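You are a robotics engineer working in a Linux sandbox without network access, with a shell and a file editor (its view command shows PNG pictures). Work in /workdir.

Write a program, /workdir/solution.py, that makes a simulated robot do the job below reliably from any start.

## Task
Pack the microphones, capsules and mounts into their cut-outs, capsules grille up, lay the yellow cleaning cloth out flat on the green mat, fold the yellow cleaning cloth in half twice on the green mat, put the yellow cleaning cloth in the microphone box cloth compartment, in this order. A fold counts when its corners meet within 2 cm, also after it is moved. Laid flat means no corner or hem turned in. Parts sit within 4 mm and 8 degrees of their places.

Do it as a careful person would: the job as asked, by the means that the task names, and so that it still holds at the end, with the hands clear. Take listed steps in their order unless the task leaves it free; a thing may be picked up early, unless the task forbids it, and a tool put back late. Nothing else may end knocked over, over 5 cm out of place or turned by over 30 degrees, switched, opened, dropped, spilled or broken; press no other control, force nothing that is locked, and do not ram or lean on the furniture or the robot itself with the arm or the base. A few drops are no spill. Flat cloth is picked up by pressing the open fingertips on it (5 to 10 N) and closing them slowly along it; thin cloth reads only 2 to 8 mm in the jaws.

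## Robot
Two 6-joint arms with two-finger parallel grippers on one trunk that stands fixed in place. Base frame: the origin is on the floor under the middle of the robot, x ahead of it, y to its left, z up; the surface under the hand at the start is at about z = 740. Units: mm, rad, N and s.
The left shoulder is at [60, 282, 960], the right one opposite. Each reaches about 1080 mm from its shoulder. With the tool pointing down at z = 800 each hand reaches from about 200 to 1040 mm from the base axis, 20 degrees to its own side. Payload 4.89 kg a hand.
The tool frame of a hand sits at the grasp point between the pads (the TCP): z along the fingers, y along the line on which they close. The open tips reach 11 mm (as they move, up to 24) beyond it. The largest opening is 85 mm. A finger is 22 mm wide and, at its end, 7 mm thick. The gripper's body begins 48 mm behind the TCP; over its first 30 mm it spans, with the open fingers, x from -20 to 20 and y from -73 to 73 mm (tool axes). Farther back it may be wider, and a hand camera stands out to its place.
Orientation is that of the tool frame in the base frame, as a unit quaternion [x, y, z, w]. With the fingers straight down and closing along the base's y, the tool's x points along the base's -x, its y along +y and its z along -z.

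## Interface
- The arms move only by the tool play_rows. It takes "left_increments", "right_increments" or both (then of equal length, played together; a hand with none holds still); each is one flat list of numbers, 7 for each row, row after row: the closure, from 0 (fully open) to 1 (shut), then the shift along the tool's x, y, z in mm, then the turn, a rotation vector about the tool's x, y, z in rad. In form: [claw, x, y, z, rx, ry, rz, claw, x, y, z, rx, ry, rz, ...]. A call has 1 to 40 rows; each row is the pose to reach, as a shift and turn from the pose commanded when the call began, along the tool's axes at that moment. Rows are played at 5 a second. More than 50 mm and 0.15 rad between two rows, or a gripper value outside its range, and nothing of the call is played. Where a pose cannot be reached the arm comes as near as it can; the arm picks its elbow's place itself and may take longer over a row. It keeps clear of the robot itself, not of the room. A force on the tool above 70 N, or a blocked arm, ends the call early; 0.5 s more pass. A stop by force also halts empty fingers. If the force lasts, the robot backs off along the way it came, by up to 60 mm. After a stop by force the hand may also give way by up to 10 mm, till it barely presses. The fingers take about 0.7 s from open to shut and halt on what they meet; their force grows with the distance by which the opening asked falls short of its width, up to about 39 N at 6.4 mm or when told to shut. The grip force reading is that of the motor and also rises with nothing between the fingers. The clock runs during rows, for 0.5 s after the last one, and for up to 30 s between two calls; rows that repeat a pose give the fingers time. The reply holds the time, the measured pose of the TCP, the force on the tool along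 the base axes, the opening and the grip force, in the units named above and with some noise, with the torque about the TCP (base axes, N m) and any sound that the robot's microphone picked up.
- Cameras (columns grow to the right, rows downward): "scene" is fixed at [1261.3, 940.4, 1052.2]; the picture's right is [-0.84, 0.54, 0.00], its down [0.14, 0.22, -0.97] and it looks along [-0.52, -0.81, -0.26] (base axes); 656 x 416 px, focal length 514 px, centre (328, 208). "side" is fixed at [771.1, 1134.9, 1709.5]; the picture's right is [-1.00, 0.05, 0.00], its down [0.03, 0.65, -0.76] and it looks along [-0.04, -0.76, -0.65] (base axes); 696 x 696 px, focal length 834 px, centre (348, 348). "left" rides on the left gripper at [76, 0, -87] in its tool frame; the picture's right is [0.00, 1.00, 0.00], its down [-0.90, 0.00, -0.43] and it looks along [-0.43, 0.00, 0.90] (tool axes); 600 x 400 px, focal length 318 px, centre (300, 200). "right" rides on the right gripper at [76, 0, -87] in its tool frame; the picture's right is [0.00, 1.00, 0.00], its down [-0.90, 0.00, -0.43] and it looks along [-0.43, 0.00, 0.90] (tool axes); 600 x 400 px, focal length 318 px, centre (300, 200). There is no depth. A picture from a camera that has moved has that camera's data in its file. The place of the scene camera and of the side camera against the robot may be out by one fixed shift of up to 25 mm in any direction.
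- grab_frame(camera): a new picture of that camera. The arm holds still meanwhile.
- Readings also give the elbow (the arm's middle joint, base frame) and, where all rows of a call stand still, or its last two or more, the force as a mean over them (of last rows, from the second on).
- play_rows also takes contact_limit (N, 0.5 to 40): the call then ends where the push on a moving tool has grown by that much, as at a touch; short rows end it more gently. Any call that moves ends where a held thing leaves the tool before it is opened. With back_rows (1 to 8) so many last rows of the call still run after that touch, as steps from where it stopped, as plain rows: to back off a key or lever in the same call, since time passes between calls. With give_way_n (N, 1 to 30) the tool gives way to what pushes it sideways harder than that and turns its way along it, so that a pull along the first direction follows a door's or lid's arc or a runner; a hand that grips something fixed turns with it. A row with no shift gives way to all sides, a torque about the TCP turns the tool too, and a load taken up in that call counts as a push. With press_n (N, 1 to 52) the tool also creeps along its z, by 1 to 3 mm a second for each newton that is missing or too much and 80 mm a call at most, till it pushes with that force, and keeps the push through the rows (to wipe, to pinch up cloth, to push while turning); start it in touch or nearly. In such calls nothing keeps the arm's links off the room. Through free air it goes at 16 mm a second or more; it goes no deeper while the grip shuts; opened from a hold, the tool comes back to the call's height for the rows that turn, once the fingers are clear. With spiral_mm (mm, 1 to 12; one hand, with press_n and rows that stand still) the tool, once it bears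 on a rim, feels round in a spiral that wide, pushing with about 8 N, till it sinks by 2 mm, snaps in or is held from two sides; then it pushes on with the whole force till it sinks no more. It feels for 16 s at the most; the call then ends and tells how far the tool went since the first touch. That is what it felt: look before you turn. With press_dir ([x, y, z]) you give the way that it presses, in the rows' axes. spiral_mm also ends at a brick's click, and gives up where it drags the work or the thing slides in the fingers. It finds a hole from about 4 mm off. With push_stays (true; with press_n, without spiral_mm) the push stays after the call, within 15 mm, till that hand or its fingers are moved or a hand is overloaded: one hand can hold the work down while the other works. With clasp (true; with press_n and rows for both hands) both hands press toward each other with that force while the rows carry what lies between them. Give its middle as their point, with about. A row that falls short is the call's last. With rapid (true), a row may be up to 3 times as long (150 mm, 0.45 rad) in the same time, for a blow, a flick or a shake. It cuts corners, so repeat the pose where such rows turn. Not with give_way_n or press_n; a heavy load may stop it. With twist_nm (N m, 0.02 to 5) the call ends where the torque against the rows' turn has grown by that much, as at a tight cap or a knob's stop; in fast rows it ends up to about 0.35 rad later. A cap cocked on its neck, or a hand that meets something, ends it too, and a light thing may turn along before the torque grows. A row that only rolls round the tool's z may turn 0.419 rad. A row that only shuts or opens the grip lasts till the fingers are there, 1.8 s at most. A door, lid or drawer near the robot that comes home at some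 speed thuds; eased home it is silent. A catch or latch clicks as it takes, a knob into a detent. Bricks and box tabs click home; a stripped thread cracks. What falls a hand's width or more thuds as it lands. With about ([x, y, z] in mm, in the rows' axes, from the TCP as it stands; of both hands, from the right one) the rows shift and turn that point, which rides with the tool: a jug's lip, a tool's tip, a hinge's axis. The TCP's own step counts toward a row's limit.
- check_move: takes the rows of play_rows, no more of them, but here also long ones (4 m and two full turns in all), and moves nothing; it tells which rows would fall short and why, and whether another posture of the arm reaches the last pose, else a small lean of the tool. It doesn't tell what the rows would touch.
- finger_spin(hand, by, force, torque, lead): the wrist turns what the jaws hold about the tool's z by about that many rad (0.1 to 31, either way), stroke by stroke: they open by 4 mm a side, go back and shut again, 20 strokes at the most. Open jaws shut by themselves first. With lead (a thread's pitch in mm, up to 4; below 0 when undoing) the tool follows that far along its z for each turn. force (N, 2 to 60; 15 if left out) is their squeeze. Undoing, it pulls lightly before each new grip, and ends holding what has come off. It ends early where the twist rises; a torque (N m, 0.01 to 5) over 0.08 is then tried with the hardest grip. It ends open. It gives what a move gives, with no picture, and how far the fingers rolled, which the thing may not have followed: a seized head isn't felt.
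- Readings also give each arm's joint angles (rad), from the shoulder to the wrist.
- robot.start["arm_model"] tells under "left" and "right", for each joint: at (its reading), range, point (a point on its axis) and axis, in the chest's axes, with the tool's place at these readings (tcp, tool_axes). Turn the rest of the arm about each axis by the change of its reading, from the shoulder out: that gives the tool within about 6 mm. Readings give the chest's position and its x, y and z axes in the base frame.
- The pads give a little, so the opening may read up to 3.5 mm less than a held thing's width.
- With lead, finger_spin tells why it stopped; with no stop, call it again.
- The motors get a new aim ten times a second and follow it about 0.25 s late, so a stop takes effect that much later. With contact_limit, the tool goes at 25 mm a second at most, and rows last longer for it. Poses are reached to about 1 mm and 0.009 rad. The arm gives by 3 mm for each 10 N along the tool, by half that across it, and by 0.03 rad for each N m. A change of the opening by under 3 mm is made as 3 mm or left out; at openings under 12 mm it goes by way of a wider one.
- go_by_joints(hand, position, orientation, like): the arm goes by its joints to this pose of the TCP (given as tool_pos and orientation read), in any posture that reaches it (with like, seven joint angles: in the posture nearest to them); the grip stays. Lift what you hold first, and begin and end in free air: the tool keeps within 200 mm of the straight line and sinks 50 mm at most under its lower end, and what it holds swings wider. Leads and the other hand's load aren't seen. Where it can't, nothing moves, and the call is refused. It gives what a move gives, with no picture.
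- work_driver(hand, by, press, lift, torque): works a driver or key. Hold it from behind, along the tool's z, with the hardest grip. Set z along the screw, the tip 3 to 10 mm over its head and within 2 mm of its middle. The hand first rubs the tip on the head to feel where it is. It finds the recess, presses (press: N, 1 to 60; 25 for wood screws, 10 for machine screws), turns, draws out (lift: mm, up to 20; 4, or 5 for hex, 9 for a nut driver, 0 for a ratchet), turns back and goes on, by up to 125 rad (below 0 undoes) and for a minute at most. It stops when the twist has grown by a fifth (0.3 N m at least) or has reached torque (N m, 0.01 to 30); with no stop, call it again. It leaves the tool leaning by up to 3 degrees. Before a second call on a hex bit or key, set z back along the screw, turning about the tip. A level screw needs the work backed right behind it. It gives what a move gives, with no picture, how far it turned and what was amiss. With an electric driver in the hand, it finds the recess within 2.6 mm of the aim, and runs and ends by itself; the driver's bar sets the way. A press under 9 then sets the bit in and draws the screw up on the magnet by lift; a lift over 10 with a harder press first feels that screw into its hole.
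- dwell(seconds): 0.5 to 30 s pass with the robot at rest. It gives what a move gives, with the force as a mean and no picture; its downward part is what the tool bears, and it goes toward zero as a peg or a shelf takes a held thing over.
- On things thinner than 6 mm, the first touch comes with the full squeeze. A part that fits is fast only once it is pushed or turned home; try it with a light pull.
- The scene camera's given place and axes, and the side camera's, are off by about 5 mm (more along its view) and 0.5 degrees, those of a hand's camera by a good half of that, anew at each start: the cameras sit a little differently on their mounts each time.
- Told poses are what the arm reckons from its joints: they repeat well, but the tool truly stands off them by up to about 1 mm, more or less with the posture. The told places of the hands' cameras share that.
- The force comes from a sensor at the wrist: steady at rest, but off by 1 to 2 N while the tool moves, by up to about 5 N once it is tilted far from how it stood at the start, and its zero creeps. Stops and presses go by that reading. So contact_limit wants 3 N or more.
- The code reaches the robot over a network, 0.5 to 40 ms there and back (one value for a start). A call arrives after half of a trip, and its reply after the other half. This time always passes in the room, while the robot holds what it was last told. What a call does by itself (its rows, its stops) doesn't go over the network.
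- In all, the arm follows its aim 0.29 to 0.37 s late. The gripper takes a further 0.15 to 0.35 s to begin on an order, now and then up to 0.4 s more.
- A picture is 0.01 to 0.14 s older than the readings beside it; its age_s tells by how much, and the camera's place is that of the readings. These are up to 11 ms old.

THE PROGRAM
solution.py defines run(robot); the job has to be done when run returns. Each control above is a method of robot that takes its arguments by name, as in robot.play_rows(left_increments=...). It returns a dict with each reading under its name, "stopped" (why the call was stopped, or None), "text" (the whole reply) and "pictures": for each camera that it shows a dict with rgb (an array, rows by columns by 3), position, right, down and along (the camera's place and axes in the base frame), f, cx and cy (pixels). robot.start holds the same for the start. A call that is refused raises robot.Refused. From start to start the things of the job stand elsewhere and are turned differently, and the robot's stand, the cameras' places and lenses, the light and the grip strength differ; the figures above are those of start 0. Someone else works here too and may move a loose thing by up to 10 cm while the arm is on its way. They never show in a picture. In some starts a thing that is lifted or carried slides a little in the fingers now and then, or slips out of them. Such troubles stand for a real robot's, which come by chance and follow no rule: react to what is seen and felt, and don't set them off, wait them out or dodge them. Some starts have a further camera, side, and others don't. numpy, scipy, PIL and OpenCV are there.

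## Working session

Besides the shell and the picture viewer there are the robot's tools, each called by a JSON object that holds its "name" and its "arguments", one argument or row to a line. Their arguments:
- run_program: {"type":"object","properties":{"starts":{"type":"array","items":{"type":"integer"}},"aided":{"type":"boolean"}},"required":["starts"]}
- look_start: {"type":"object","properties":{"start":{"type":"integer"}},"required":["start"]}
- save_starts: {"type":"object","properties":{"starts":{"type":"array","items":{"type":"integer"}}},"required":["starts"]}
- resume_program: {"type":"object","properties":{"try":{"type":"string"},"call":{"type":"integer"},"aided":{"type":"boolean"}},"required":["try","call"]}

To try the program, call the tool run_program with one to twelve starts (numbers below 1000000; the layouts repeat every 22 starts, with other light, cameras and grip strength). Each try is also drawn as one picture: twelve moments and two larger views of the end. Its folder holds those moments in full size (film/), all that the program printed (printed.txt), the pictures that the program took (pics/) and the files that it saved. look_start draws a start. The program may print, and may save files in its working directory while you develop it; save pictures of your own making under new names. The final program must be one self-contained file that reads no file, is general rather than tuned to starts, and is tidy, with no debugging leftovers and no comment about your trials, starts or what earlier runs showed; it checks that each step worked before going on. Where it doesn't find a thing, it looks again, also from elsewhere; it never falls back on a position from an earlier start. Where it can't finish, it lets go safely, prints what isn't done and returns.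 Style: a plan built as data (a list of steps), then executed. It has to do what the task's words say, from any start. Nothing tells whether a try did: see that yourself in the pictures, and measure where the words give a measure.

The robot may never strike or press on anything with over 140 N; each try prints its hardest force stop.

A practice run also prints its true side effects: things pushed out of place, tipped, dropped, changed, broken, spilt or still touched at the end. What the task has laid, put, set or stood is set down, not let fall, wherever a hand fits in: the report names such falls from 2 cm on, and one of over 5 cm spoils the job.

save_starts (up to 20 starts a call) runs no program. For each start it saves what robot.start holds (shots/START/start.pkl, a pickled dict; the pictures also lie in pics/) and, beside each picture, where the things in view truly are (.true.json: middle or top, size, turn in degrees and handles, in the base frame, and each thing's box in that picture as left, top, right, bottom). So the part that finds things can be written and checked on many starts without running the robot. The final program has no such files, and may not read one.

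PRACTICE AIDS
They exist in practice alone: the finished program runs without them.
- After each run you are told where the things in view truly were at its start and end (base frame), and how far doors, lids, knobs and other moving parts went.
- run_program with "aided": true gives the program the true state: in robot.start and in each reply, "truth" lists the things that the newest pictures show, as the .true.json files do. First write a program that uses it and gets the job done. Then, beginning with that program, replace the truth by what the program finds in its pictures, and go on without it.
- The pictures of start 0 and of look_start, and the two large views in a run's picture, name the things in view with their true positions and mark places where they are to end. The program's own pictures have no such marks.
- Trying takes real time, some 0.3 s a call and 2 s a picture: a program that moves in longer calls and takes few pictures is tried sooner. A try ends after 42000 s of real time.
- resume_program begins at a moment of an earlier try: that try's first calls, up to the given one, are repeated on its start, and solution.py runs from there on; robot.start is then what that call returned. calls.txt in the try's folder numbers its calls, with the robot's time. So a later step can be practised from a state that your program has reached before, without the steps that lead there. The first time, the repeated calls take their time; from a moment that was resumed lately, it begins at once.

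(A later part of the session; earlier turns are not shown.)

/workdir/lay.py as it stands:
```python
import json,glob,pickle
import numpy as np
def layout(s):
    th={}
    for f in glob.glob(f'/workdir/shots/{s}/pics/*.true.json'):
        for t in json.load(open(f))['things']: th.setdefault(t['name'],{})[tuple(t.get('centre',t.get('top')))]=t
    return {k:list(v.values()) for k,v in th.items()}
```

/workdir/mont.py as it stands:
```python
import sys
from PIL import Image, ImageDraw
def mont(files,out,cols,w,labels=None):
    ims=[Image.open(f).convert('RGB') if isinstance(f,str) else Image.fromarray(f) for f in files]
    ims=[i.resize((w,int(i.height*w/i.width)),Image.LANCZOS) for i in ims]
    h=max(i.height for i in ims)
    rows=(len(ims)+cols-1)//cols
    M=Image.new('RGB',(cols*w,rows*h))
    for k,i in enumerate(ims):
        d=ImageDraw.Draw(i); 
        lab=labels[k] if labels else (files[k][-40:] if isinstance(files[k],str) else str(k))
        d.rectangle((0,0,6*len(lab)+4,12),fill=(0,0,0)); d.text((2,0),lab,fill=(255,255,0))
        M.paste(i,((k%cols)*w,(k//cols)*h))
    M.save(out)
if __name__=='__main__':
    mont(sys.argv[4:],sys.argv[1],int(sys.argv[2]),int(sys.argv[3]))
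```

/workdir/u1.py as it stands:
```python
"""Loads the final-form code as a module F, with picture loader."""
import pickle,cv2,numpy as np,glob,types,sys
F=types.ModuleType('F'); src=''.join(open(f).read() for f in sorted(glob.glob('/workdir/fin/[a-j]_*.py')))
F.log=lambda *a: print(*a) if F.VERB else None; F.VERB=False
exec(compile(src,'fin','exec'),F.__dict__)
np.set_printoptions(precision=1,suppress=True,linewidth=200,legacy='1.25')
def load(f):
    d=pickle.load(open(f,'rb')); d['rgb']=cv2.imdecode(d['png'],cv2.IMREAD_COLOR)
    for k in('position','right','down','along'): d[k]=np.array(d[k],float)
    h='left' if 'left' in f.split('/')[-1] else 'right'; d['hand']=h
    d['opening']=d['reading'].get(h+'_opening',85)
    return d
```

```bash
cd /workdir; for s in 2267 2269 2274 2275 2276 2277 2282 2283 2286; do echo "== $s"; grep -E "^PEEK|^STAGE \{'name': '(fold|stow)|^EDGE|^POSES" runs/045_start$s/log.txt | sed -E "s/STAGE \{'name': '([a-z0-9]*)', 'pic': ([0-9]*).*'true': (\[\[[^']*\]\]).*'spread3': ([0-9.]*).*/\1 \2 \3 \4/; s/\.0([],])/\1/g" | tail -13 | grep -v POSES; done; cat u19.py
```

```text
== 2267
fold1 62 [[-233, -44, -11], [58, -60, 1], [56, -49, 1], [-236, -42, 1]] 295.0
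EDGE [(2.1, 29.0), (10.5, 40.4)]
PEEK gripped 63 [[-230, -44, 16], [58, -60, 1], [56, -49, 1], [-232, -43, 19]] sp 291.0 [[-220, -51, 7], [-222, -177, 7]] [2.1, 10.5]
PEEK laid 64 [[51, -52, 23], [56, -59, 1], [55, -47, 6], [51, -51, 23]] sp 24.0 [[44, -59, 10], [27, -185, 13]] [2.1, 2.4]
fold2 65 [[63, -52, 11], [56, -57, 1], [54, -47, 2], [65, -49, 1]] 14.0
fold2 66 [[-101, -45, 9], [-108, -52, 1], [-109, -42, 2], [-99, -43, 1]] 12.0
EDGE [(11.5, 44.1), (9.4, 43.4)]
PEEK gripped 68 [[-109, -43, 9], [-114, -51, 1], [-115, -41, 2], [-106, -42, 1]] sp 12.0 [[-220, -55, 7], [-222, -177, 7]] [11.5, 9.4]
PEEK laid 69 [[32, -297, 19], [40, -304, 9], [35, -303, 10], [31, -292, 9]] sp 15.0 [[54, -402, 22], [177, -400, 22]] [9.4, 3.1]
stowed 70 [[32, -294, 19], [40, -305, 9], [35, -303, 10], [31, -292, 9]] 17.0
== 2269
fold1 66 [[-237, -46, -4], [-228, -45, -6], [58, -72, 1], [54, -39, 1]] 297.0
EDGE [(2.4, 20.7), (2, 17.2)]
PEEK gripped 67 [[-234, -45, 20], [-227, -47, 14], [58, -71, 1], [52, -39, 1]] sp 293.0 [[-218, -54, 7], [-221, -177, 7]] [2.4, 2]
PEEK laid 68 [[48, -46, 26], [44, -46, 20], [59, -71, 0], [55, -39, 5]] sp 38.0 [[39, -54, 10], [47, -176, 13]] [2, 2]
fold2 69 [[62, -44, 2], [49, -44, 4], [59, -71, 1], [56, -39, 2]] 33.0
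fold2 70 [[-97, -41, 1], [-109, -41, 4], [-99, -68, 1], [-102, -36, 1]] 32.0
EDGE [(12.1, 34.7), (3.3, 34.2)]
PEEK gripped 72 [[-100, -44, 2], [-112, -45, 5], [-99, -67, 1], [-103, -36, 1]] sp 31.0 [[-219, -53, 7], [-221, -177, 7]] [12.1, 3.3]
PEEK laid 73 [[-9, -298, 13], [-8, -309, 14], [-6, -288, 9], [-19, -302, 12]] sp 21.0 [[9, -413, 22], [133, -406, 22]] [12.1, 2.4]
stowed 74 [[-9, -298, 13], [-9, -308, 14], [-6, -288, 9], [-20, -301, 12]] 21.0
== 2274
fold1 60 [[63, -47, 1], [59, -45, 1], [-231, -43, 4], [-229, -42, -7]] 294.0
EDGE [(1.9, 29.8), (1.9, 18.1)]
PEEK gripped 61 [[63, -47, 1], [59, -45, 1], [-228, -43, 13], [-226, -43, 12]] sp 291.0 [[-220, -54, 7], [-222, -176, 7]] [1.9, 1.9]
PEEK laid 62 [[67, -49, 1], [64, -45, 4], [52, -45, 20], [52, -45, 20]] sp 24.0 [[49, -55, 12], [43, -180, 14]] [1.9, 1.9]
fold2 63 [[64, -48, 1], [62, -45, 1], [63, -44, 4], [58, -45, 11]] 12.0
fold2 64 [[-90, -46, 1], [-93, -43, 1], [-93, -43, 3], [-100, -43, 10]] 13.0
EDGE [(5.3, 29.9), (2.5, 29.7)]
PEEK gripped 66 [[-93, -50, 1], [-94, -48, 1], [-95, -48, 4], [-102, -47, 10]] sp 13.0 [[-218, -52, 7], [-220, -175, 7]] [5.3, 2.5]
PEEK laid 67 [[6, -304, 9], [9, -288, 9], [5, -290, 10], [-0, -306, 15]] sp 21.0 [[23, -411, 22], [145, -408, 22]] [3.7, 2.8]
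stowed 68 [[5, -303, 9], [8, -287, 9], [6, -289, 10], [-0, -306, 15]] 21.0
== 2275
fold1 52 [[-227, -43, -13], [-227, -45, -14], [60, -43, 1], [55, -42, 10]] 287.0
EDGE [(2.7, 24.9), (2, 17.9)]
PEEK gripped 53 [[-219, -45, 5], [-215, -46, -2], [57, -42, 1], [48, -38, 8]] sp 277.0 [[-219, -52, 7], [-221, -178, 7]] [2.7, 2]
PEEK laid 54 [[44, -46, 10], [33, -48, 4], [55, -42, 1], [51, -39, 7]] sp 23.0 [[44, -54, 10], [41, -177, 13]] [2, 2]
fold2 55 [[59, -41, 15], [49, -46, 21], [55, -42, 1], [50, -38, 2]] 22.0
fold2 56 [[-102, -43, 16], [-112, -49, 21], [-105, -44, 1], [-109, -40, 2]] 22.0
EDGE [(13.3, 19.5), (9.5, 30.6)]
PEEK gripped 58 [[-103, -46, 16], [-116, -52, 21], [-107, -47, 1], [-112, -42, 2]] sp 23.0 [[-219, -53, 7], [-221, -177, 7]] [13.3, 9.5]
PEEK laid 59 [[20, -302, 24], [20, -313, 26], [32, -295, 9], [22, -313, 10]] sp 27.0 [[35, -420, 22], [159, -417, 22]] [9.5, 3.2]
stowed 60 [[19, -302, 24], [20, -312, 26], [33, -295, 9], [22, -313, 10]] 28.0
== 2276
fold1 56 [[58, -46, 2], [52, -44, 9], [-237, -43, -5], [-230, -46, -14]] 295.0
EDGE [(2.3, 20.2), (2.1, 26.3)]
PEEK gripped 57 [[49, -52, 2], [42, -50, 8], [-237, -54, 22], [-228, -50, 14]] sp 287.0 [[-221, -53, 7], [-222, -176, 7]] [2.3, 2.1]
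PEEK laid 58 [[50, -52, 2], [47, -52, 5], [49, -54, 29], [44, -50, 21]] sp 27.0 [[40, -53, 13], [29, -178, 14]] [2.1, 2.1]
fold2 59 [[49, -52, 2], [47, -52, 4], [66, -59, 3], [53, -58, 13]] 21.0
fold2 60 [[-105, -43, 3], [-108, -43, 4], [-89, -50, 3], [-102, -49, 12]] 21.0
EDGE [(3.1, 30.3), (11.1, 32.5)]
PEEK gripped 62 [[-104, -45, 2], [-107, -45, 3], [-93, -50, 5], [-110, -47, 13]] sp 18.0 [[-218, -52, 7], [-221, -175, 7]] [3.1, 11.1]
PEEK laid 63 [[-23, -315, 9], [-22, -310, 10], [-27, -305, 11], [-32, -323, 18]] sp 20.0 [[-12, -421, 22], [111, -416, 22]] [2.7, 4]
stowed 64 [[-23, -313, 9], [-23, -307, 10], [-28, -302, 11], [-33, -320, 18]] 20.0
== 2277
fold1 55 [[-236, -39, -2], [57, -46, 1], [62, -48, 1], [-227, -42, -1]] 298.0
EDGE [(2, 14.5), (2.4, 21.6)]
PEEK gripped 56 [[-229, -40, 15], [57, -46, 1], [61, -47, 1], [-222, -43, 8]] sp 291.0 [[-219, -53, 7], [-221, -175, 7]] [2, 2.4]
PEEK laid 57 [[53, -42, 21], [62, -47, 3], [65, -50, 1], [49, -45, 14]] sp 25.0 [[49, -57, 10], [42, -180, 13]] [2.4, 2]
fold2 58 [[65, -45, 1], [60, -47, 1], [63, -49, 1], [54, -46, 6]] 12.0
fold2 59 [[-92, -40, 2], [-96, -42, 1], [-93, -45, 1], [-104, -42, 6]] 13.0
EDGE [(10, 32.8), (2.8, 22.5)]
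PEEK gripped 61 [[-92, -45, 2], [-96, -47, 1], [-93, -49, 1], [-103, -46, 5]] sp 12.0 [[-219, -52, 7], [-221, -175, 7]] [10, 2.8]
PEEK laid 62 [[16, -255, 9], [24, -255, 10], [-29, -296, 9], [-27, -297, 10]] sp 67.0 [[-16, -413, 22], [106, -409, 22]] [10, 2.8]
stowed 65 [[15, -255, 9], [23, -255, 10], [-29, -296, 9], [-28, -298, 10]] 66.0
== 2282
fold1 60 [[61, -44, 2], [-229, -49, 9], [-231, -50, -9], [57, -46, 1]] 292.0
EDGE [(2, 22.2), (2.9, 13.6)]
PEEK gripped 61 [[61, -44, 2], [-229, -50, 15], [-229, -52, 15], [57, -46, 1]] sp 290.0 [[-220, -52, 7], [-221, -178, 7]] [2, 2.9]
PEEK laid 62 [[59, -44, 5], [46, -49, 19], [47, -52, 22], [56, -46, 1]] sp 24.0 [[43, -53, 12], [44, -178, 13]] [2, 2.4]
fold2 63 [[59, -44, 2], [54, -48, 4], [56, -49, 11], [56, -46, 1]] 11.0
fold2 64 [[-94, -42, 2], [-99, -46, 3], [-99, -47, 11], [-97, -44, 1]] 11.0
EDGE [(4.4, 21.9), (2.9, 16.0)]
PEEK gripped 66 [[-94, -45, 2], [-100, -48, 3], [-100, -49, 11], [-97, -47, 1]] sp 11.0 [[-218, -53, 7], [-220, -177, 7]] [4.4, 2.9]
PEEK laid 67 [[-53, -295, 9], [-53, -299, 10], [-53, -300, 17], [-54, -302, 9]] sp 9.0 [[-38, -415, 22], [85, -410, 22]] [4, 2.9]
stowed 68 [[-53, -295, 9], [-53, -299, 10], [-53, -300, 17], [-54, -302, 9]] 9.0
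== 2283
fold1 49 [[60, -43, 7], [48, -42, 9], [-237, -41, -4], [-224, -48, -13]] 298.0
EDGE [(1.9, 29.1), (1.9, 13.8)]
PEEK gripped 50 [[60, -43, 7], [48, -42, 9], [-232, -42, 17], [-221, -49, 8]] sp 292.0 [[-220, -54, 7], [-221, -177, 7]] [1.9, 1.9]
PEEK laid 51 [[63, -42, 1], [50, -41, 4], [46, -40, 25], [41, -47, 15]] sp 29.0 [[40, -52, 12], [45, -176, 13]] [1.9, 1.9]
fold2 52 [[60, -42, 1], [48, -41, 2], [61, -40, 5], [46, -46, 11]] 17.0
fold2 53 [[-93, -44, 1], [-106, -42, 2], [-92, -42, 5], [-107, -47, 11]] 18.0
EDGE [(9.3, 29.6), (2.9, 20.2)]
PEEK gripped 55 [[-95, -44, 1], [-106, -43, 2], [-94, -42, 5], [-109, -46, 11]] sp 17.0 [[-220, -55, 7], [-219, -176, 7]] [9.3, 2.9]
PEEK laid 56 [[21, -290, 9], [33, -305, 9], [36, -298, 9], [-2, -284, 19]] sp 42.0 [[-95, -292, 22], [-106, -413, 22]] [8.3, 2.9]
stowed 57 [[21, -289, 9], [33, -305, 9], [37, -297, 9], [-0, -282, 19]] 42.0
== 2286
fold1 58 [[-159, -43, 1], [-164, -45, 1], [130, -46, 1], [127, -47, 4]] 294.0
fold1 59 [[-227, -44, -3], [-233, -46, -6], [61, -45, 1], [58, -47, 4]] 294.0
EDGE [(2, 31.4), (2, 17.0)]
PEEK gripped 60 [[-225, -43, 11], [-229, -47, 14], [54, -56, 1], [51, -57, 4]] sp 283.0 [[-221, -53, 7], [-222, -176, 7]] [2, 2]
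PEEK laid 61 [[51, -43, 15], [53, -45, 21], [56, -57, 1], [55, -59, 3]] sp 24.0 [[49, -52, 13], [37, -178, 14]] [2, 2]
fold2 62 [[61, -42, 3], [61, -46, 4], [56, -57, 1], [56, -58, 2]] 17.0
fold1 70 [[-157, -28, 1], [-171, -60, 1], [122, -44, 1], [133, -45, 4]] 304.0
from u1 import *
from mont import mont
ims=[];labs=[]
for a in sys.argv[2:]:
  s,ks=a.split(':')
  for k in map(int,ks.split(',')):
    p=load(glob.glob(f'runs/{sys.argv[1]}_start{s}/p{k:03d}_*.pkl')[0])
    c=np.array([t for t in p['truth'] if t['name'].startswith('yellow')][0]['own_corners'],float)
    t=[t for t in p['truth'] if t['name'].startswith('yellow')][0]
    ch=F.Chart(p,np.r_[t['centre'][:2],-np.pi/4],130,c[:,2].mean()-740,.5); im=ch.rgb; y=ch.shows('yellow'); m=np.median(im[y],0); im=np.clip((im-m)*3+m*.8,0,255).astype(np.uint8).copy()
    for q in ch.cell(c): cv2.circle(im,tuple(int(v) for v in q),2,(255,0,0),-1)
    ims.append(im); labs.append(f'{s}:{k}')
mont(ims,'v/a.jpg',3,520,labs)
```

```bash
cd /workdir; python3 u19.py 045 2267:70 2269:74 2274:68 2275:60 2276:64 2277:65 2282:68 2283:57 2286:62
```

```text
(no output)
```

View /workdir/v/a.jpg

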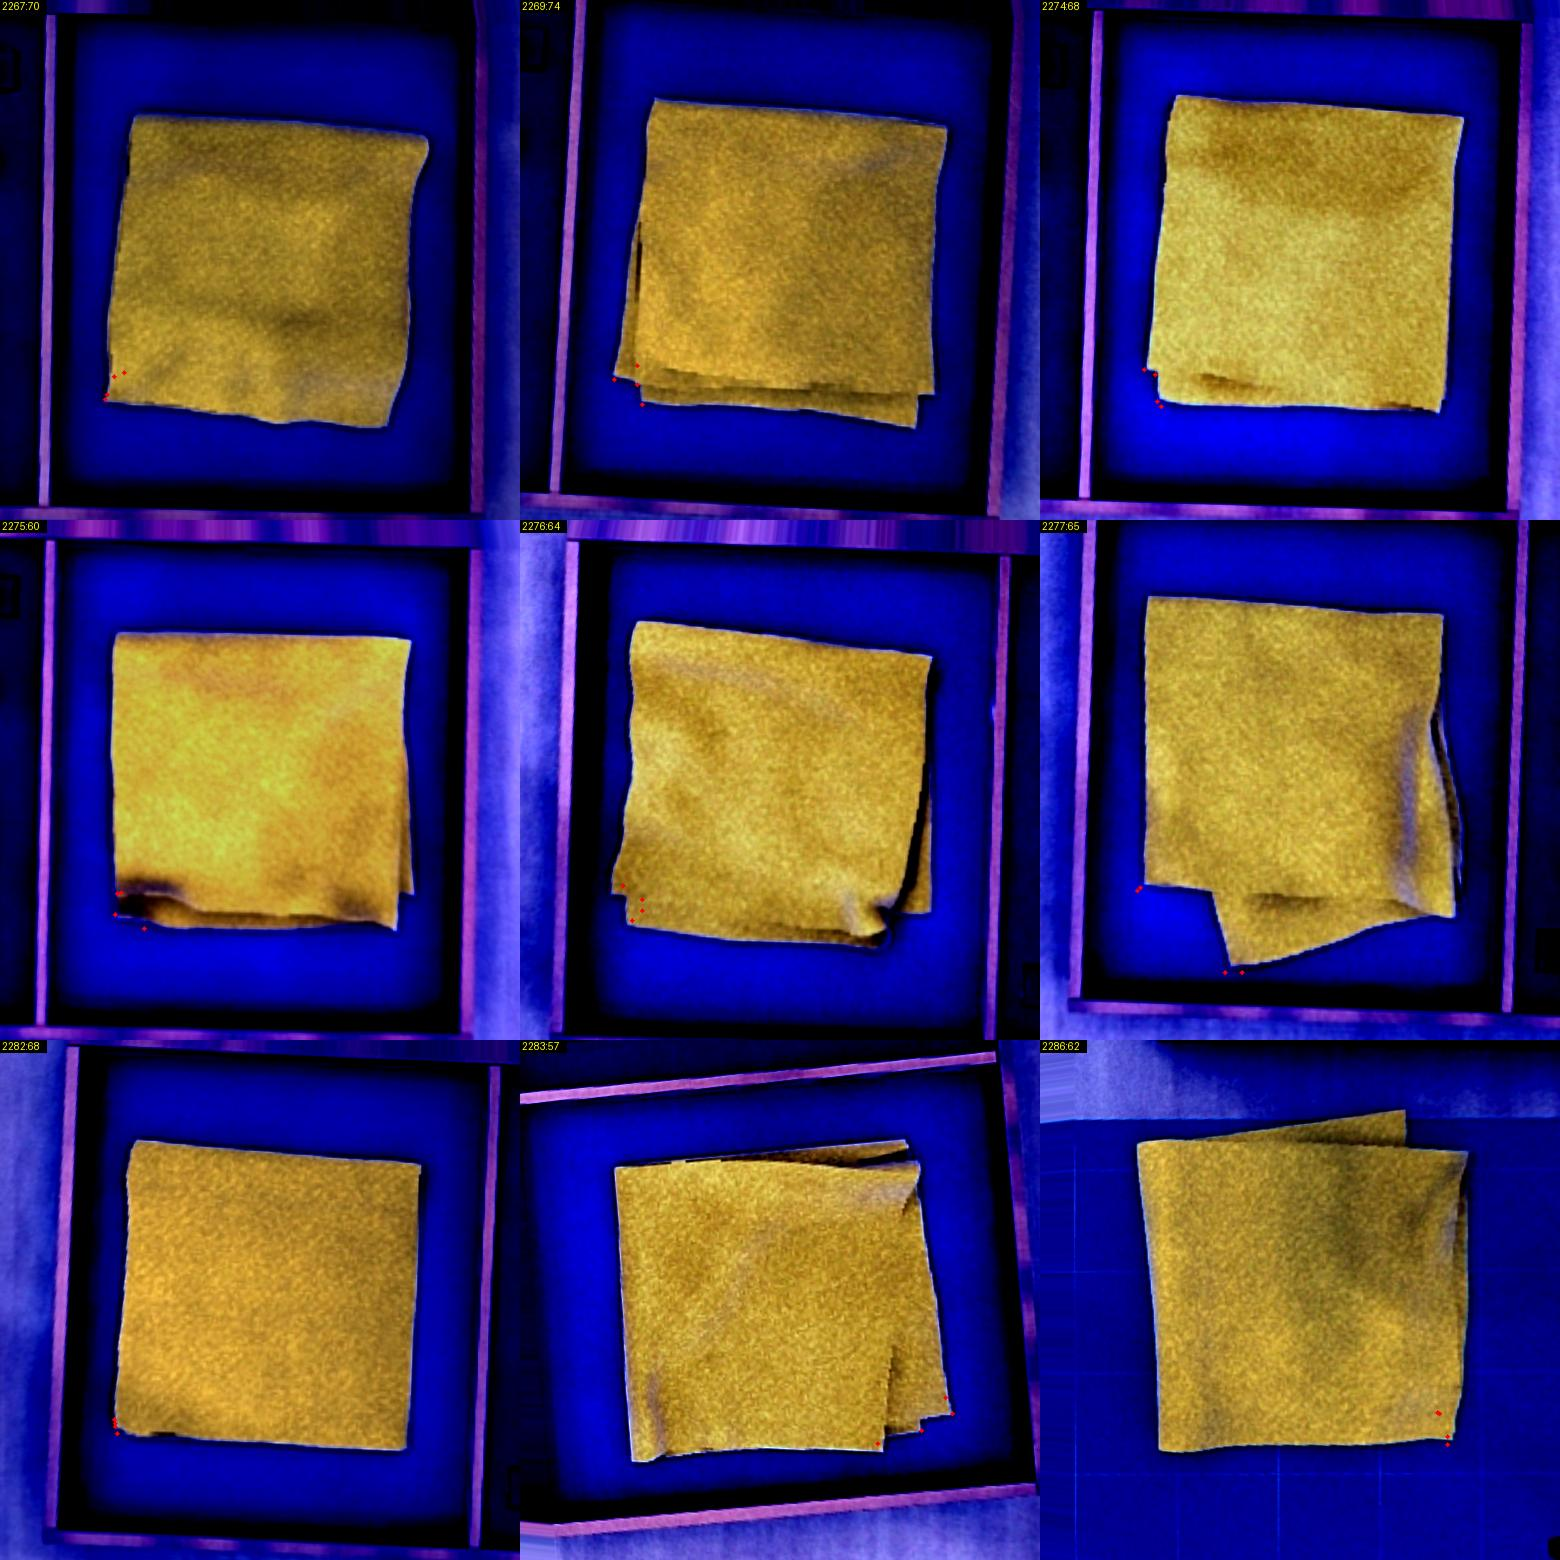

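```bash
cd /workdir; cat u5.py; for s in 2267 2269 2283 2286 2287 2275; do echo "== $s"; grep -E "^STAGE|^PINCH|^MEAS" runs/045_start$s/log.txt | grep -B3 -A1 -E "name': 'fold1" | grep -A4 -B1 -E "name': 'look" | sed -E "s/STAGE \{'name': '([a-z0-9]*)', 'pic': ([0-9]*).*'true': (\[\[[^']*\]\]).*'quad': (.*)/\1 \2 \3 \4/; s/\.0([],])/\1/g" | grep -A2 "^look"; done;  python3 u5.py 045 4 190 1.0 2269:64,65 2267:59,60 2283:47,48 2287:51,52 2286:69,70 2275:50,51
```

```text
"""u5.py RUN cols half scale s:p,p ... : top views round the cloth with true corners"""
from u1 import *
from lay import layout
from t7 import matpose
from mont import mont
ims=[];labs=[]; half=float(sys.argv[3]); sc=float(sys.argv[4])
for a in sys.argv[5:]:
    s,ks=a.split(':'); r=f'runs/{sys.argv[1]}_start{s}'; m=matpose(layout(int(s)%22))
    for k in map(int,ks.split(',')):
        p=load(glob.glob(f'{r}/p{k:03d}_*.pkl')[0]); p['opening']=85
        c=[t for t in p['truth'] if t['name']=='yellow cleaning cloth'][0]; cs=np.array(c['own_corners'],float)
        mid=np.array(c.get('centre') or c.get('middle'),float); z=np.median(cs[:,2])-740+1
        ch=F.Chart(p,np.r_[mid[:2],m[2]],half,z,sc); im=np.ascontiguousarray(ch.rgb.astype(np.uint8))
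        for i,q in enumerate(ch.cell(cs)): cv2.circle(im,tuple(q.round().astype(int).tolist()),2,[(255,0,0),(0,0,255),(255,255,255),(0,0,0)][i],-1)
        ims.append(np.ascontiguousarray(im.transpose(1,0,2)[::-1,::-1])); labs.append(f"{s}:{k} {c['lies_open']} z{(cs[:,2]-740).astype(int).tolist()} top{c['top_z']-740:.0f}")
mont(ims,'v/a.jpg',int(sys.argv[2]),ims[0].shape[1],labs)
== 2267
look 59 [[-157, 110, 4], [-158, -182, 5], [134, -186, 1], [133, 104, 6]] [[-163, -182], [136, -185], [138, 112], [-158, 112]], 'gaps': [5.8, 0.5, 6.3, 4.4]}
PINCH 0 1 {'left': (2.1, 30.8, 0), 'right': (2.1, 28.4, 6)}
fold1 60 [[-149, -43, 1], [143, -92, 1], [144, -81, 1], [-143, -39, 6]] [[-173, -184], [119, -224], [147, -79], [-147, -36]], 'gaps': [1.1, 11.7, 3.7, 3.9]}
== 2269
look 64 [[116, 110, 2], [-173, 84, 1], [-153, -205, 7], [140, -181, 2]] [[-152, -206], [139, -189], [120, 109], [-173, 88]], 'gaps': [-0.8, 3.6, 2.2, 4.8]}
PINCH 0 1 {'left': (2, 34.7, 0), 'right': (2, 33.3, 2)}
fold1 65 [[-174, -47, 5], [-170, -50, 1], [122, -72, 1], [117, -40, 1]] [[-172, -194], [127, -188], [121, -43], [-177, -45]], 'gaps': [1.7, 0.5, 2.4, 3.1]}
== 2283
look 47 [[-157, -199, 4], [136, -177, 1], [129, 102, 2], [-159, 92, 9]] [[-157, -201], [134, -191], [128, 106], [-166, 97]], 'gaps': [3.4, 5.3, 1.5, 8.3]}
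PINCH 0 1 {'left': (1.9, 19.5, 0), 'right': (1.9, 25, 0)}
fold1 48 [[130, -43, 7], [116, -43, 9], [-169, -42, 4], [-164, -47, 1]] [[-169, -190], [131, -189], [129, -41], [-170, -41]], 'gaps': [0.3, 1.1, -0.7, 2]}
== 2286
look 57 [[116, 103, 1], [-170, 97, 1], [-155, -197, 6], [134, -169, 1]] [[-159, -201], [138, -168], [112, 114], [-178, 100]], 'gaps': [5.3, 2.6, 7.4, 8.7]}
PINCH 0 1 {'left': (2, 25.3, 0), 'right': (2, 22.7, 0)}
fold1 58 [[-159, -43, 1], [-164, -45, 1], [130, -46, 1], [127, -47, 4]] [[-172, -188], [125, -190], [132, -41], [-166, -40]], 'gaps': [4.6, -1, 5.7, 5.4]}
--
look 69 [[126, 101, 1], [-160, 101, 1], [-155, -192, 7], [138, -182, 1]] [[-159, -197], [140, -183], [120, 110], [-166, 102]], 'gaps': [5.6, 1.8, 1.8, 5.9]}
PINCH 0 1 {'left': (2, 31.4, 0), 'right': (2, 21.4, 0)}
fold1 70 [[-157, -28, 1], [-171, -60, 1], [122, -44, 1], [133, -45, 4]] [[-169, -189], [127, -183], [131, -41], [-171, -30]], 'gaps': [1.1, -4.9, 0.6, 10]}
== 2287
look 51 [[139, -156, 1], [108, 108, 1], [-159, 127, 1], [-153, -167, 2]] [[-160, -168], [138, -158], [122, 126], [-162, 132]], 'gaps': [7.7, 1.1, 9.2, 5.5]}
PINCH 0 1 {'left': (2, 24.1, 0), 'right': (2, 22.3, 0)}
fold1 52 [[136, -45, 1], [-144, -35, 1], [-174, -60, 1], [120, -45, 1]] [[-172, -188], [127, -181], [136, -42], [-174, -25]], 'gaps': [3.6, -5.6, 2.8, 23.3]}
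== 2275
look 50 [[122, 81, 1], [-169, 107, 1], [-164, -185, 1], [126, -180, 8]] [[-167, -188], [127, -185], [124, 99], [-170, 115]], 'gaps': [5.1, 1.4, 3.2, 7.6]}
PINCH 0 1 {'left': (2, 23.3, 0), 'right': (2, 19.1, 5)}
fold1 51 [[-165, -42, 1], [-167, -45, 1], [127, -44, 1], [122, -43, 10]] [[-173, -191], [127, -189], [127, -42], [-169, -40]], 'gaps': [3.3, 0.2, 1.9, 6.7]}
```

View /workdir/v/a.jpg

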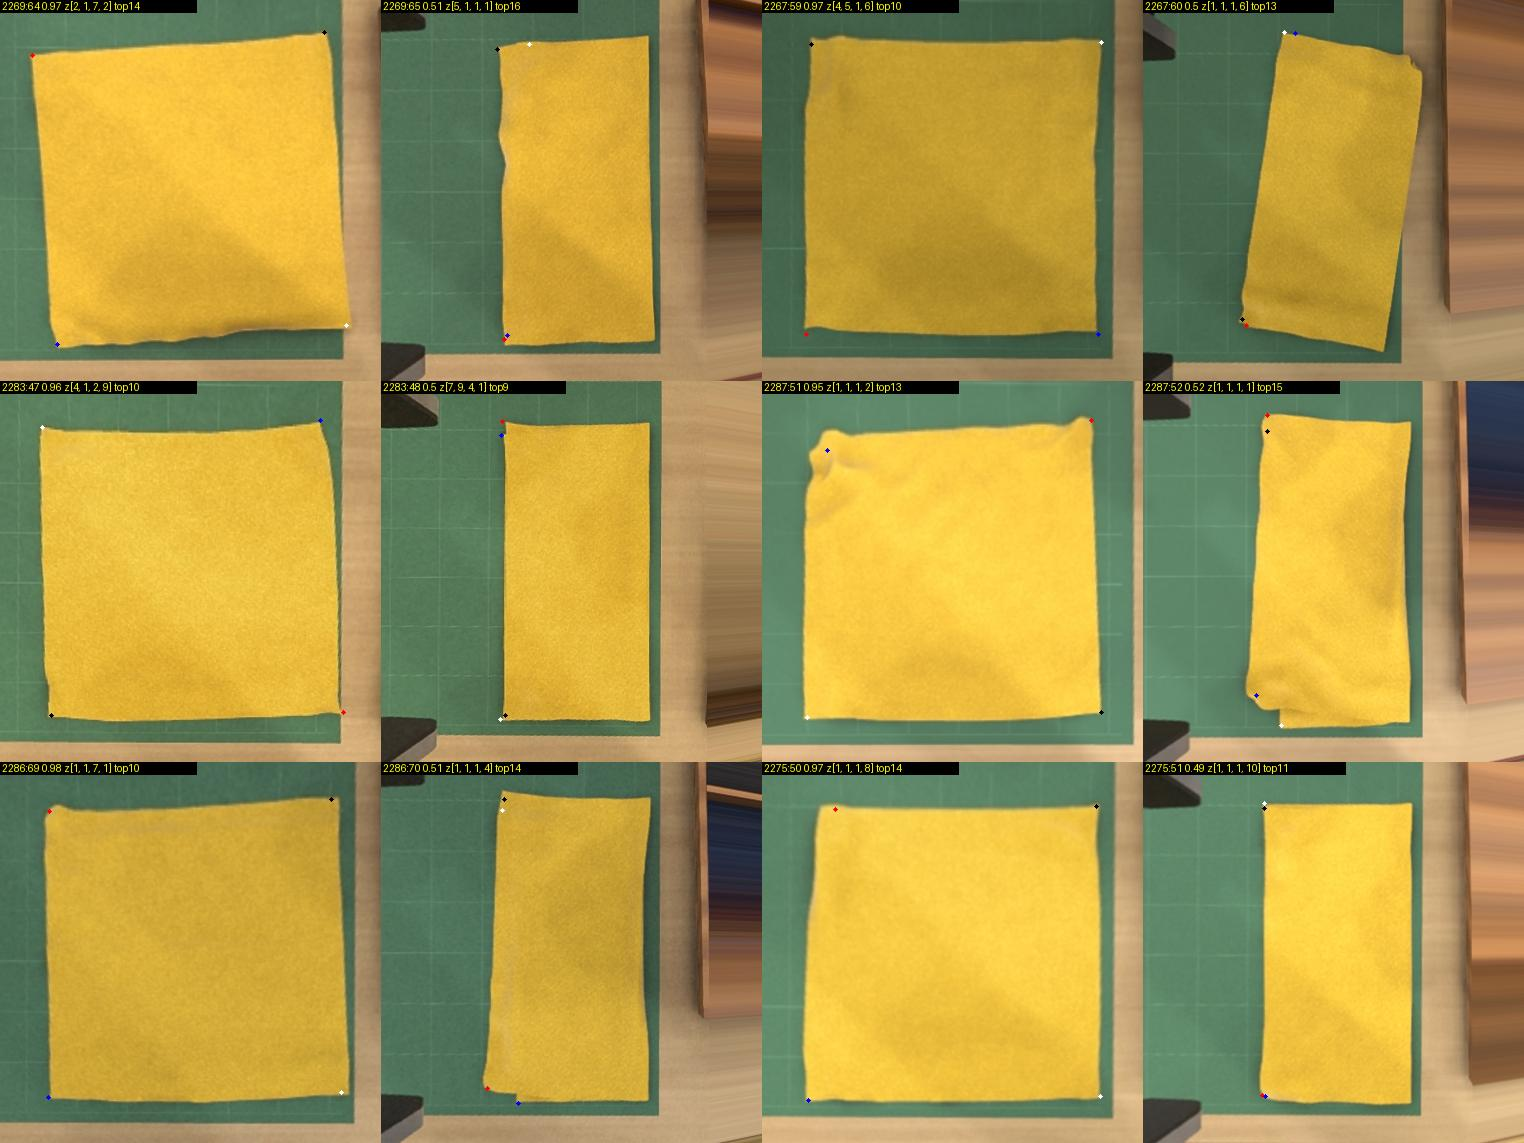

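```bash
cd /workdir; head -12 x4.py | cut -c1-260; grep -nE "^(calib|mat|edge|parking|STEP|POSES|track)" runs/045_start2283/log.txt | grep -vE "track" | cut -c1-160; grep -n -A12 "STEP fold it in half again" runs/045_start2283/log.txt | cut -c1-200; grep "box miss" -B2 runs/045_start2283/log.txt | head; for s in 2267 2277; do grep -B7 -A1 "LOST the left hand fell" runs/045_start$s/log.txt | cut -c1-330; done; python3 - <<'E'
from u1 import *
from mont import mont
import glob
ims=[];labs=[]
for s,k in((2276,57),(2276,58),(2283,50),(2283,51),(2283,55),(2283,56)):
    ims.append(load(glob.glob(f'runs/045_start{s}/p{k:03d}_*.pkl')[0])['rgb']); labs.append(f'{s}:{k}')
mont(ims,'v/a.jpg',2,600,labs)
E
```

```text
EDGE=-217.
def peek(f,name,cam='scene'):
    f.rig.picture(cam); c,o,z=truth(f.scene); log('PEEK',name,f.rig.robot.n,c.round().tolist(),'sp',np.linalg.norm(c[:,None]-c,axis=2).max().round(),[within(f.scene.mat,a.tip).round().tolist() for a in f.arms.values()],[f.rig.read(h,'opening') for h in HANDS])
def attitude(angle,side,lean,tilt):
    return tilted(tool_down(angle+side*np.pi/2,side*lean),heading(angle),tilt)
def plan2(f,courses):
    """courses: hand -> [(point, angle, tilt, opening)]"""
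    opts=[]
    for h,c in courses.items():
        arm=f.arms[h]; own=[]
        for side,lean in itertools.product((1,-1),np.arange(-.6,.71,.1)):
            poses=[(p,attitude(a,side,lean,t),o) for p,a,t,o in c]; rolls=np.array([arm.posture(*p[:2])[1] for p in poses])
1:STEP find the box
17:calib left [646.2 186.4] 310.23 0.97 [-1.5  0.4  1.3] [-0.17, 0.04, -0.3]
18:STEP pack microphone 1
42:STEP pack microphone 2
66:STEP pack capsule 1
90:STEP pack capsule 2
123:STEP pack mount 1
153:STEP pack mount 2
183:STEP check the packed parts
193:STEP find the mat
198:mat [845.7 278.3   5.5] 0.918918918918919
199:STEP slide the box off the mat
207:parking [ -60.7 -424.1] [ 218.5 -143.4 -164.9    0. ]
225:STEP find the table's edge
228:edge -214.0
229:STEP lay the cloth out flat
294:STEP fold the cloth in half
307:STEP fold it in half again
309:POSES [0.22, 0.15]
318:POSES [0.34, 0.5]
335:STEP put it in its compartment
337:POSES [0.22, 0.16]
349:POSES [0.27, 0.21]
368:STEP slide the box back
386:STEP clear the hands
307:STEP fold it in half again
308-SLIDE [69.7 -0.5] -0.1
309-POSES [0.22, 0.15]
310-  #202 t=445.8 n=29 l [731.1, 310.5, 768.6] F[-0.1, -0.2, 0.7] o39.0 g0.0 r [652.3, 227.6, 766.9] F[1.0, 0.1, 0.6] o40.0 g0.1
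311-  #203 t=449.7 n=16 l [682.3, 359.2, 765.2] F[0.5, -1.9, 6.9] o39.0 g0.9 r [604.6, 277.6, 764.1] F[2.4, -1.2, 7.3] o40.6 g1.1
312-  #204 t=451.4 n=5 l [681.7, 359.8, 832.6] F[-0.3, 0.3, 0.1] o39.0 g0.0 r [604.6, 277.8, 830.3] F[0.2, 0.4, -0.7] o40.0 g0.0
313-  #205 t=452.8 n=2 l [716.4, 420.9, 862.2] F[-0.4, 0.4, 0.4] o39.0 g0.1 r [569.3, 216.9, 860.2] F[0.8, 0.3, 0.1] o40.0 g0.0
314-  #206 t=458.7 n=26 l [708.9, 267.9, 1003.5] F[-0.4, 0.6, -0.1] o85.1 g0.0 r [400.2, -378.9, 1058.9] F[0.5, 0.4, 0.0] o84.8 g0.1
315-  #207 pic p049 left [[858, 205, 747], [850, 215, 749], [649, 417, 736], [653, 403, 727]] 0.49 749.0
316-STAGE {'name': 'fold1', 'pic': 49, 't': 458.7, 'true': [[60.0, -43.0, 7.0], [48.0, -42.0, 9.0], [-237.0, -41.0, -4.0], [-224.0, -48.0, -13.0]], 'open': 0.49, 'top': 9.0, 'spread': 298.0, 'spread3'
317-SLIDE [0.3 0.9] -0.3
318-POSES [0.34, 0.5]
319-  #208 t=465.5 n=27 l [627.1, 415.2, 740.0] F[-2.2, 1.5, -0.4] o69.4 g0.0 r [536.4, 325.8, 736.8] F[2.9, 2.8, 0.7] o71.7 g0.1
  #132 pic p038 left [[1016, 486, 741], [1027, 575, 741], [1042, 712, 745], [973, 564, 741]] 0.27 798.0
track [-0.3  0.2] -0.05 0.72
box miss 218.45936495767177 0.049466772531666696
--
  #142 pic p040 left [[1016, 486, 741], [1027, 575, 741], [1042, 712, 745], [973, 564, 741]] 0.27 798.0
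track [-0.2 -0.5] -0.2 0.79
box miss 0.5781212921882927 0.20336766414286273
--
  #239 pic p058 left [[657, 59, 749], [654, 39, 749], [662, 42, 749], [646, 79, 759]] 0.28 773.0
track [-0.3  0.2] -0.03 0.82
  #232 t=466.2 n=3 l [973.4, 385.1, 776.0] F[0.5, -0.3, 0.3] o2.1 g33.6 r [818.7, 194.4, 776.8] F[-0.1, -1.1, 0.1] o2.1 g31.2
PINCH 0 1 {'left': (2.1, 33.6, 5), 'right': (2.1, 31.2, 17)}
  #233 t=469.4 n=13 l [817.1, 450.5, 1092.2] F[0.6, 0.0, 0.1] o2.1 g33.2 r [662.3, 322.8, 1089.4] F[-0.3, -1.3, 1.7] o2.1 g31.0
  #234 t=473.1 n=15 l [859.2, 492.7, 1091.1] F[-0.4, 0.0, 0.2] o2.1 g33.1
WIDTH 248 [2.1, 2.1]
EARLY time: 475.8 | left_tool_pos: [744.4, 603.3, 1071.5] | left_orientation: [0.509, 0.861, 0.001, 0.0] | left_force: [0.1, -0.4, 0.0] | left_ft_torque: [0.03, 0.04, 0.0] | left_opening: 2.1 | left_grip_force: 32.8 | left_joint angles: [-0.452, 0.499, 0.0, 1.122, 1.623, 1.573, -1.52] | left_elbow: [245.7, 502.9, 1333.0] | right
  #235 t=475.8 n=29 l [744.4, 603.3, 1071.5] F[0.1, -0.4, 0.0] o2.1 g32.8 r [553.4, 430.2, 1074.6] F[0.0, -0.6, 1.5] o2.1 g31.1
LOST the left hand fell short [2.1, 2.1]
  #236 t=479.1 n=9 l [884.0, 465.0, 1072.0] F[-0.2, -0.2, 0.2] o2.1 g32.8 r [691.7, 292.7, 1074.0] F[0.5, -1.4, 2.0] o2.1 g30.6
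  #175 t=325.0 n=3 l [951.3, 385.6, 774.2] F[0.0, 0.6, 0.4] o1.6 g32.3 r [761.0, 238.3, 775.5] F[-0.4, -0.7, 0.0] o1.6 g17.2
PINCH 0 1 {'left': (1.6, 32.3, 0), 'right': (1.6, 17.2, 17)}
  #176 t=328.1 n=12 l [805.3, 451.8, 1091.6] F[0.2, 0.5, -1.0] o1.6 g33.1 r [660.5, 317.3, 1089.2] F[-0.2, -0.2, -0.1] o1.6 g17.0
  #177 t=331.8 n=15 l [847.8, 494.1, 1091.7] F[0.0, 0.2, -0.1] o1.6 g32.8
WIDTH 246 [1.6, 1.6]
EARLY time: 333.7 | left_tool_pos: [732.7, 603.5, 1072.9] | left_orientation: [0.534, 0.845, 0.001, 0.001] | left_force: [-0.1, 0.5, -0.8] | left_ft_torque: [-0.05, -0.05, 0.0] | left_opening: 1.6 | left_grip_force: 33.5 | left_joint angles: [-0.459, 0.469, 0.0, 1.162, 1.635, 1.571, -1.587] | left_elbow: [236.1, 498.9, 1338.8] |
  #178 t=333.7 n=29 l [732.7, 603.5, 1072.9] F[-0.1, 0.5, -0.8] o1.6 g33.5 r [562.6, 411.5, 1078.2] F[-0.2, 0.4, 0.5] o1.6 g16.8
LOST the left hand fell short [1.6, 1.6]
  #179 t=336.3 n=9 l [870.7, 465.8, 1071.5] F[0.0, 0.5, -0.1] o1.6 g32.9 r [700.7, 272.6, 1077.6] F[-0.4, 0.4, 0.2] o1.6 g17.0
--
SPREAD -1 -34 [([-102.0, -57.0], 0.57, -45), ([-24.0, -169.0], 0.01, -22)]
  #219 t=470.5 n=21 l [743.9, 351.2, 766.8] F[0.3, 0.5, 0.4] o32.0 g0.0 r [739.4, 250.2, 767.5] F[-0.2, 0.5, 0.6] o32.5 g0.3
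  #220 t=473.4 n=11 l [742.3, 339.3, 765.4] F[1.3, 2.5, 7.5] o6.4 g0.4 r [751.7, 250.5, 767.7] F[-2.5, 0.2, 8.8] o6.0 g0.0
  #221 t=474.9 n=1 l [742.1, 338.5, 765.0] F[0.6, -0.5, 7.2] o2.0 g29.2 r [752.0, 250.7, 767.8] F[-2.4, 0.6, 8.4] o1.6 g32.3
  #222 t=476.1 n=3 l [741.6, 338.4, 774.1] F[1.0, -1.3, -1.0] o2.0 g29.2 r [752.0, 249.6, 776.1] F[-0.6, 2.3, -0.6] o1.6 g33.1
PINCH 0 1 {'left': (2.0, 29.2, 0), 'right': (1.6, 33.1, 17)}
  #223 t=479.4 n=13 l [847.1, 273.3, 1094.8] F[-23.3, -32.8, -0.2] o2.8 g32.6 r [787.8, 185.4, 1091.2] F[23.1, 34.4, -1.3] o1.6 g33.4
LOST the left hand fell short [2.8, 1.6]
  #224 t=482.0 n=1 r [790.3, 191.4, 1091.9] F[-0.1, 0.0, 0.2] o29.6 g0.1
```

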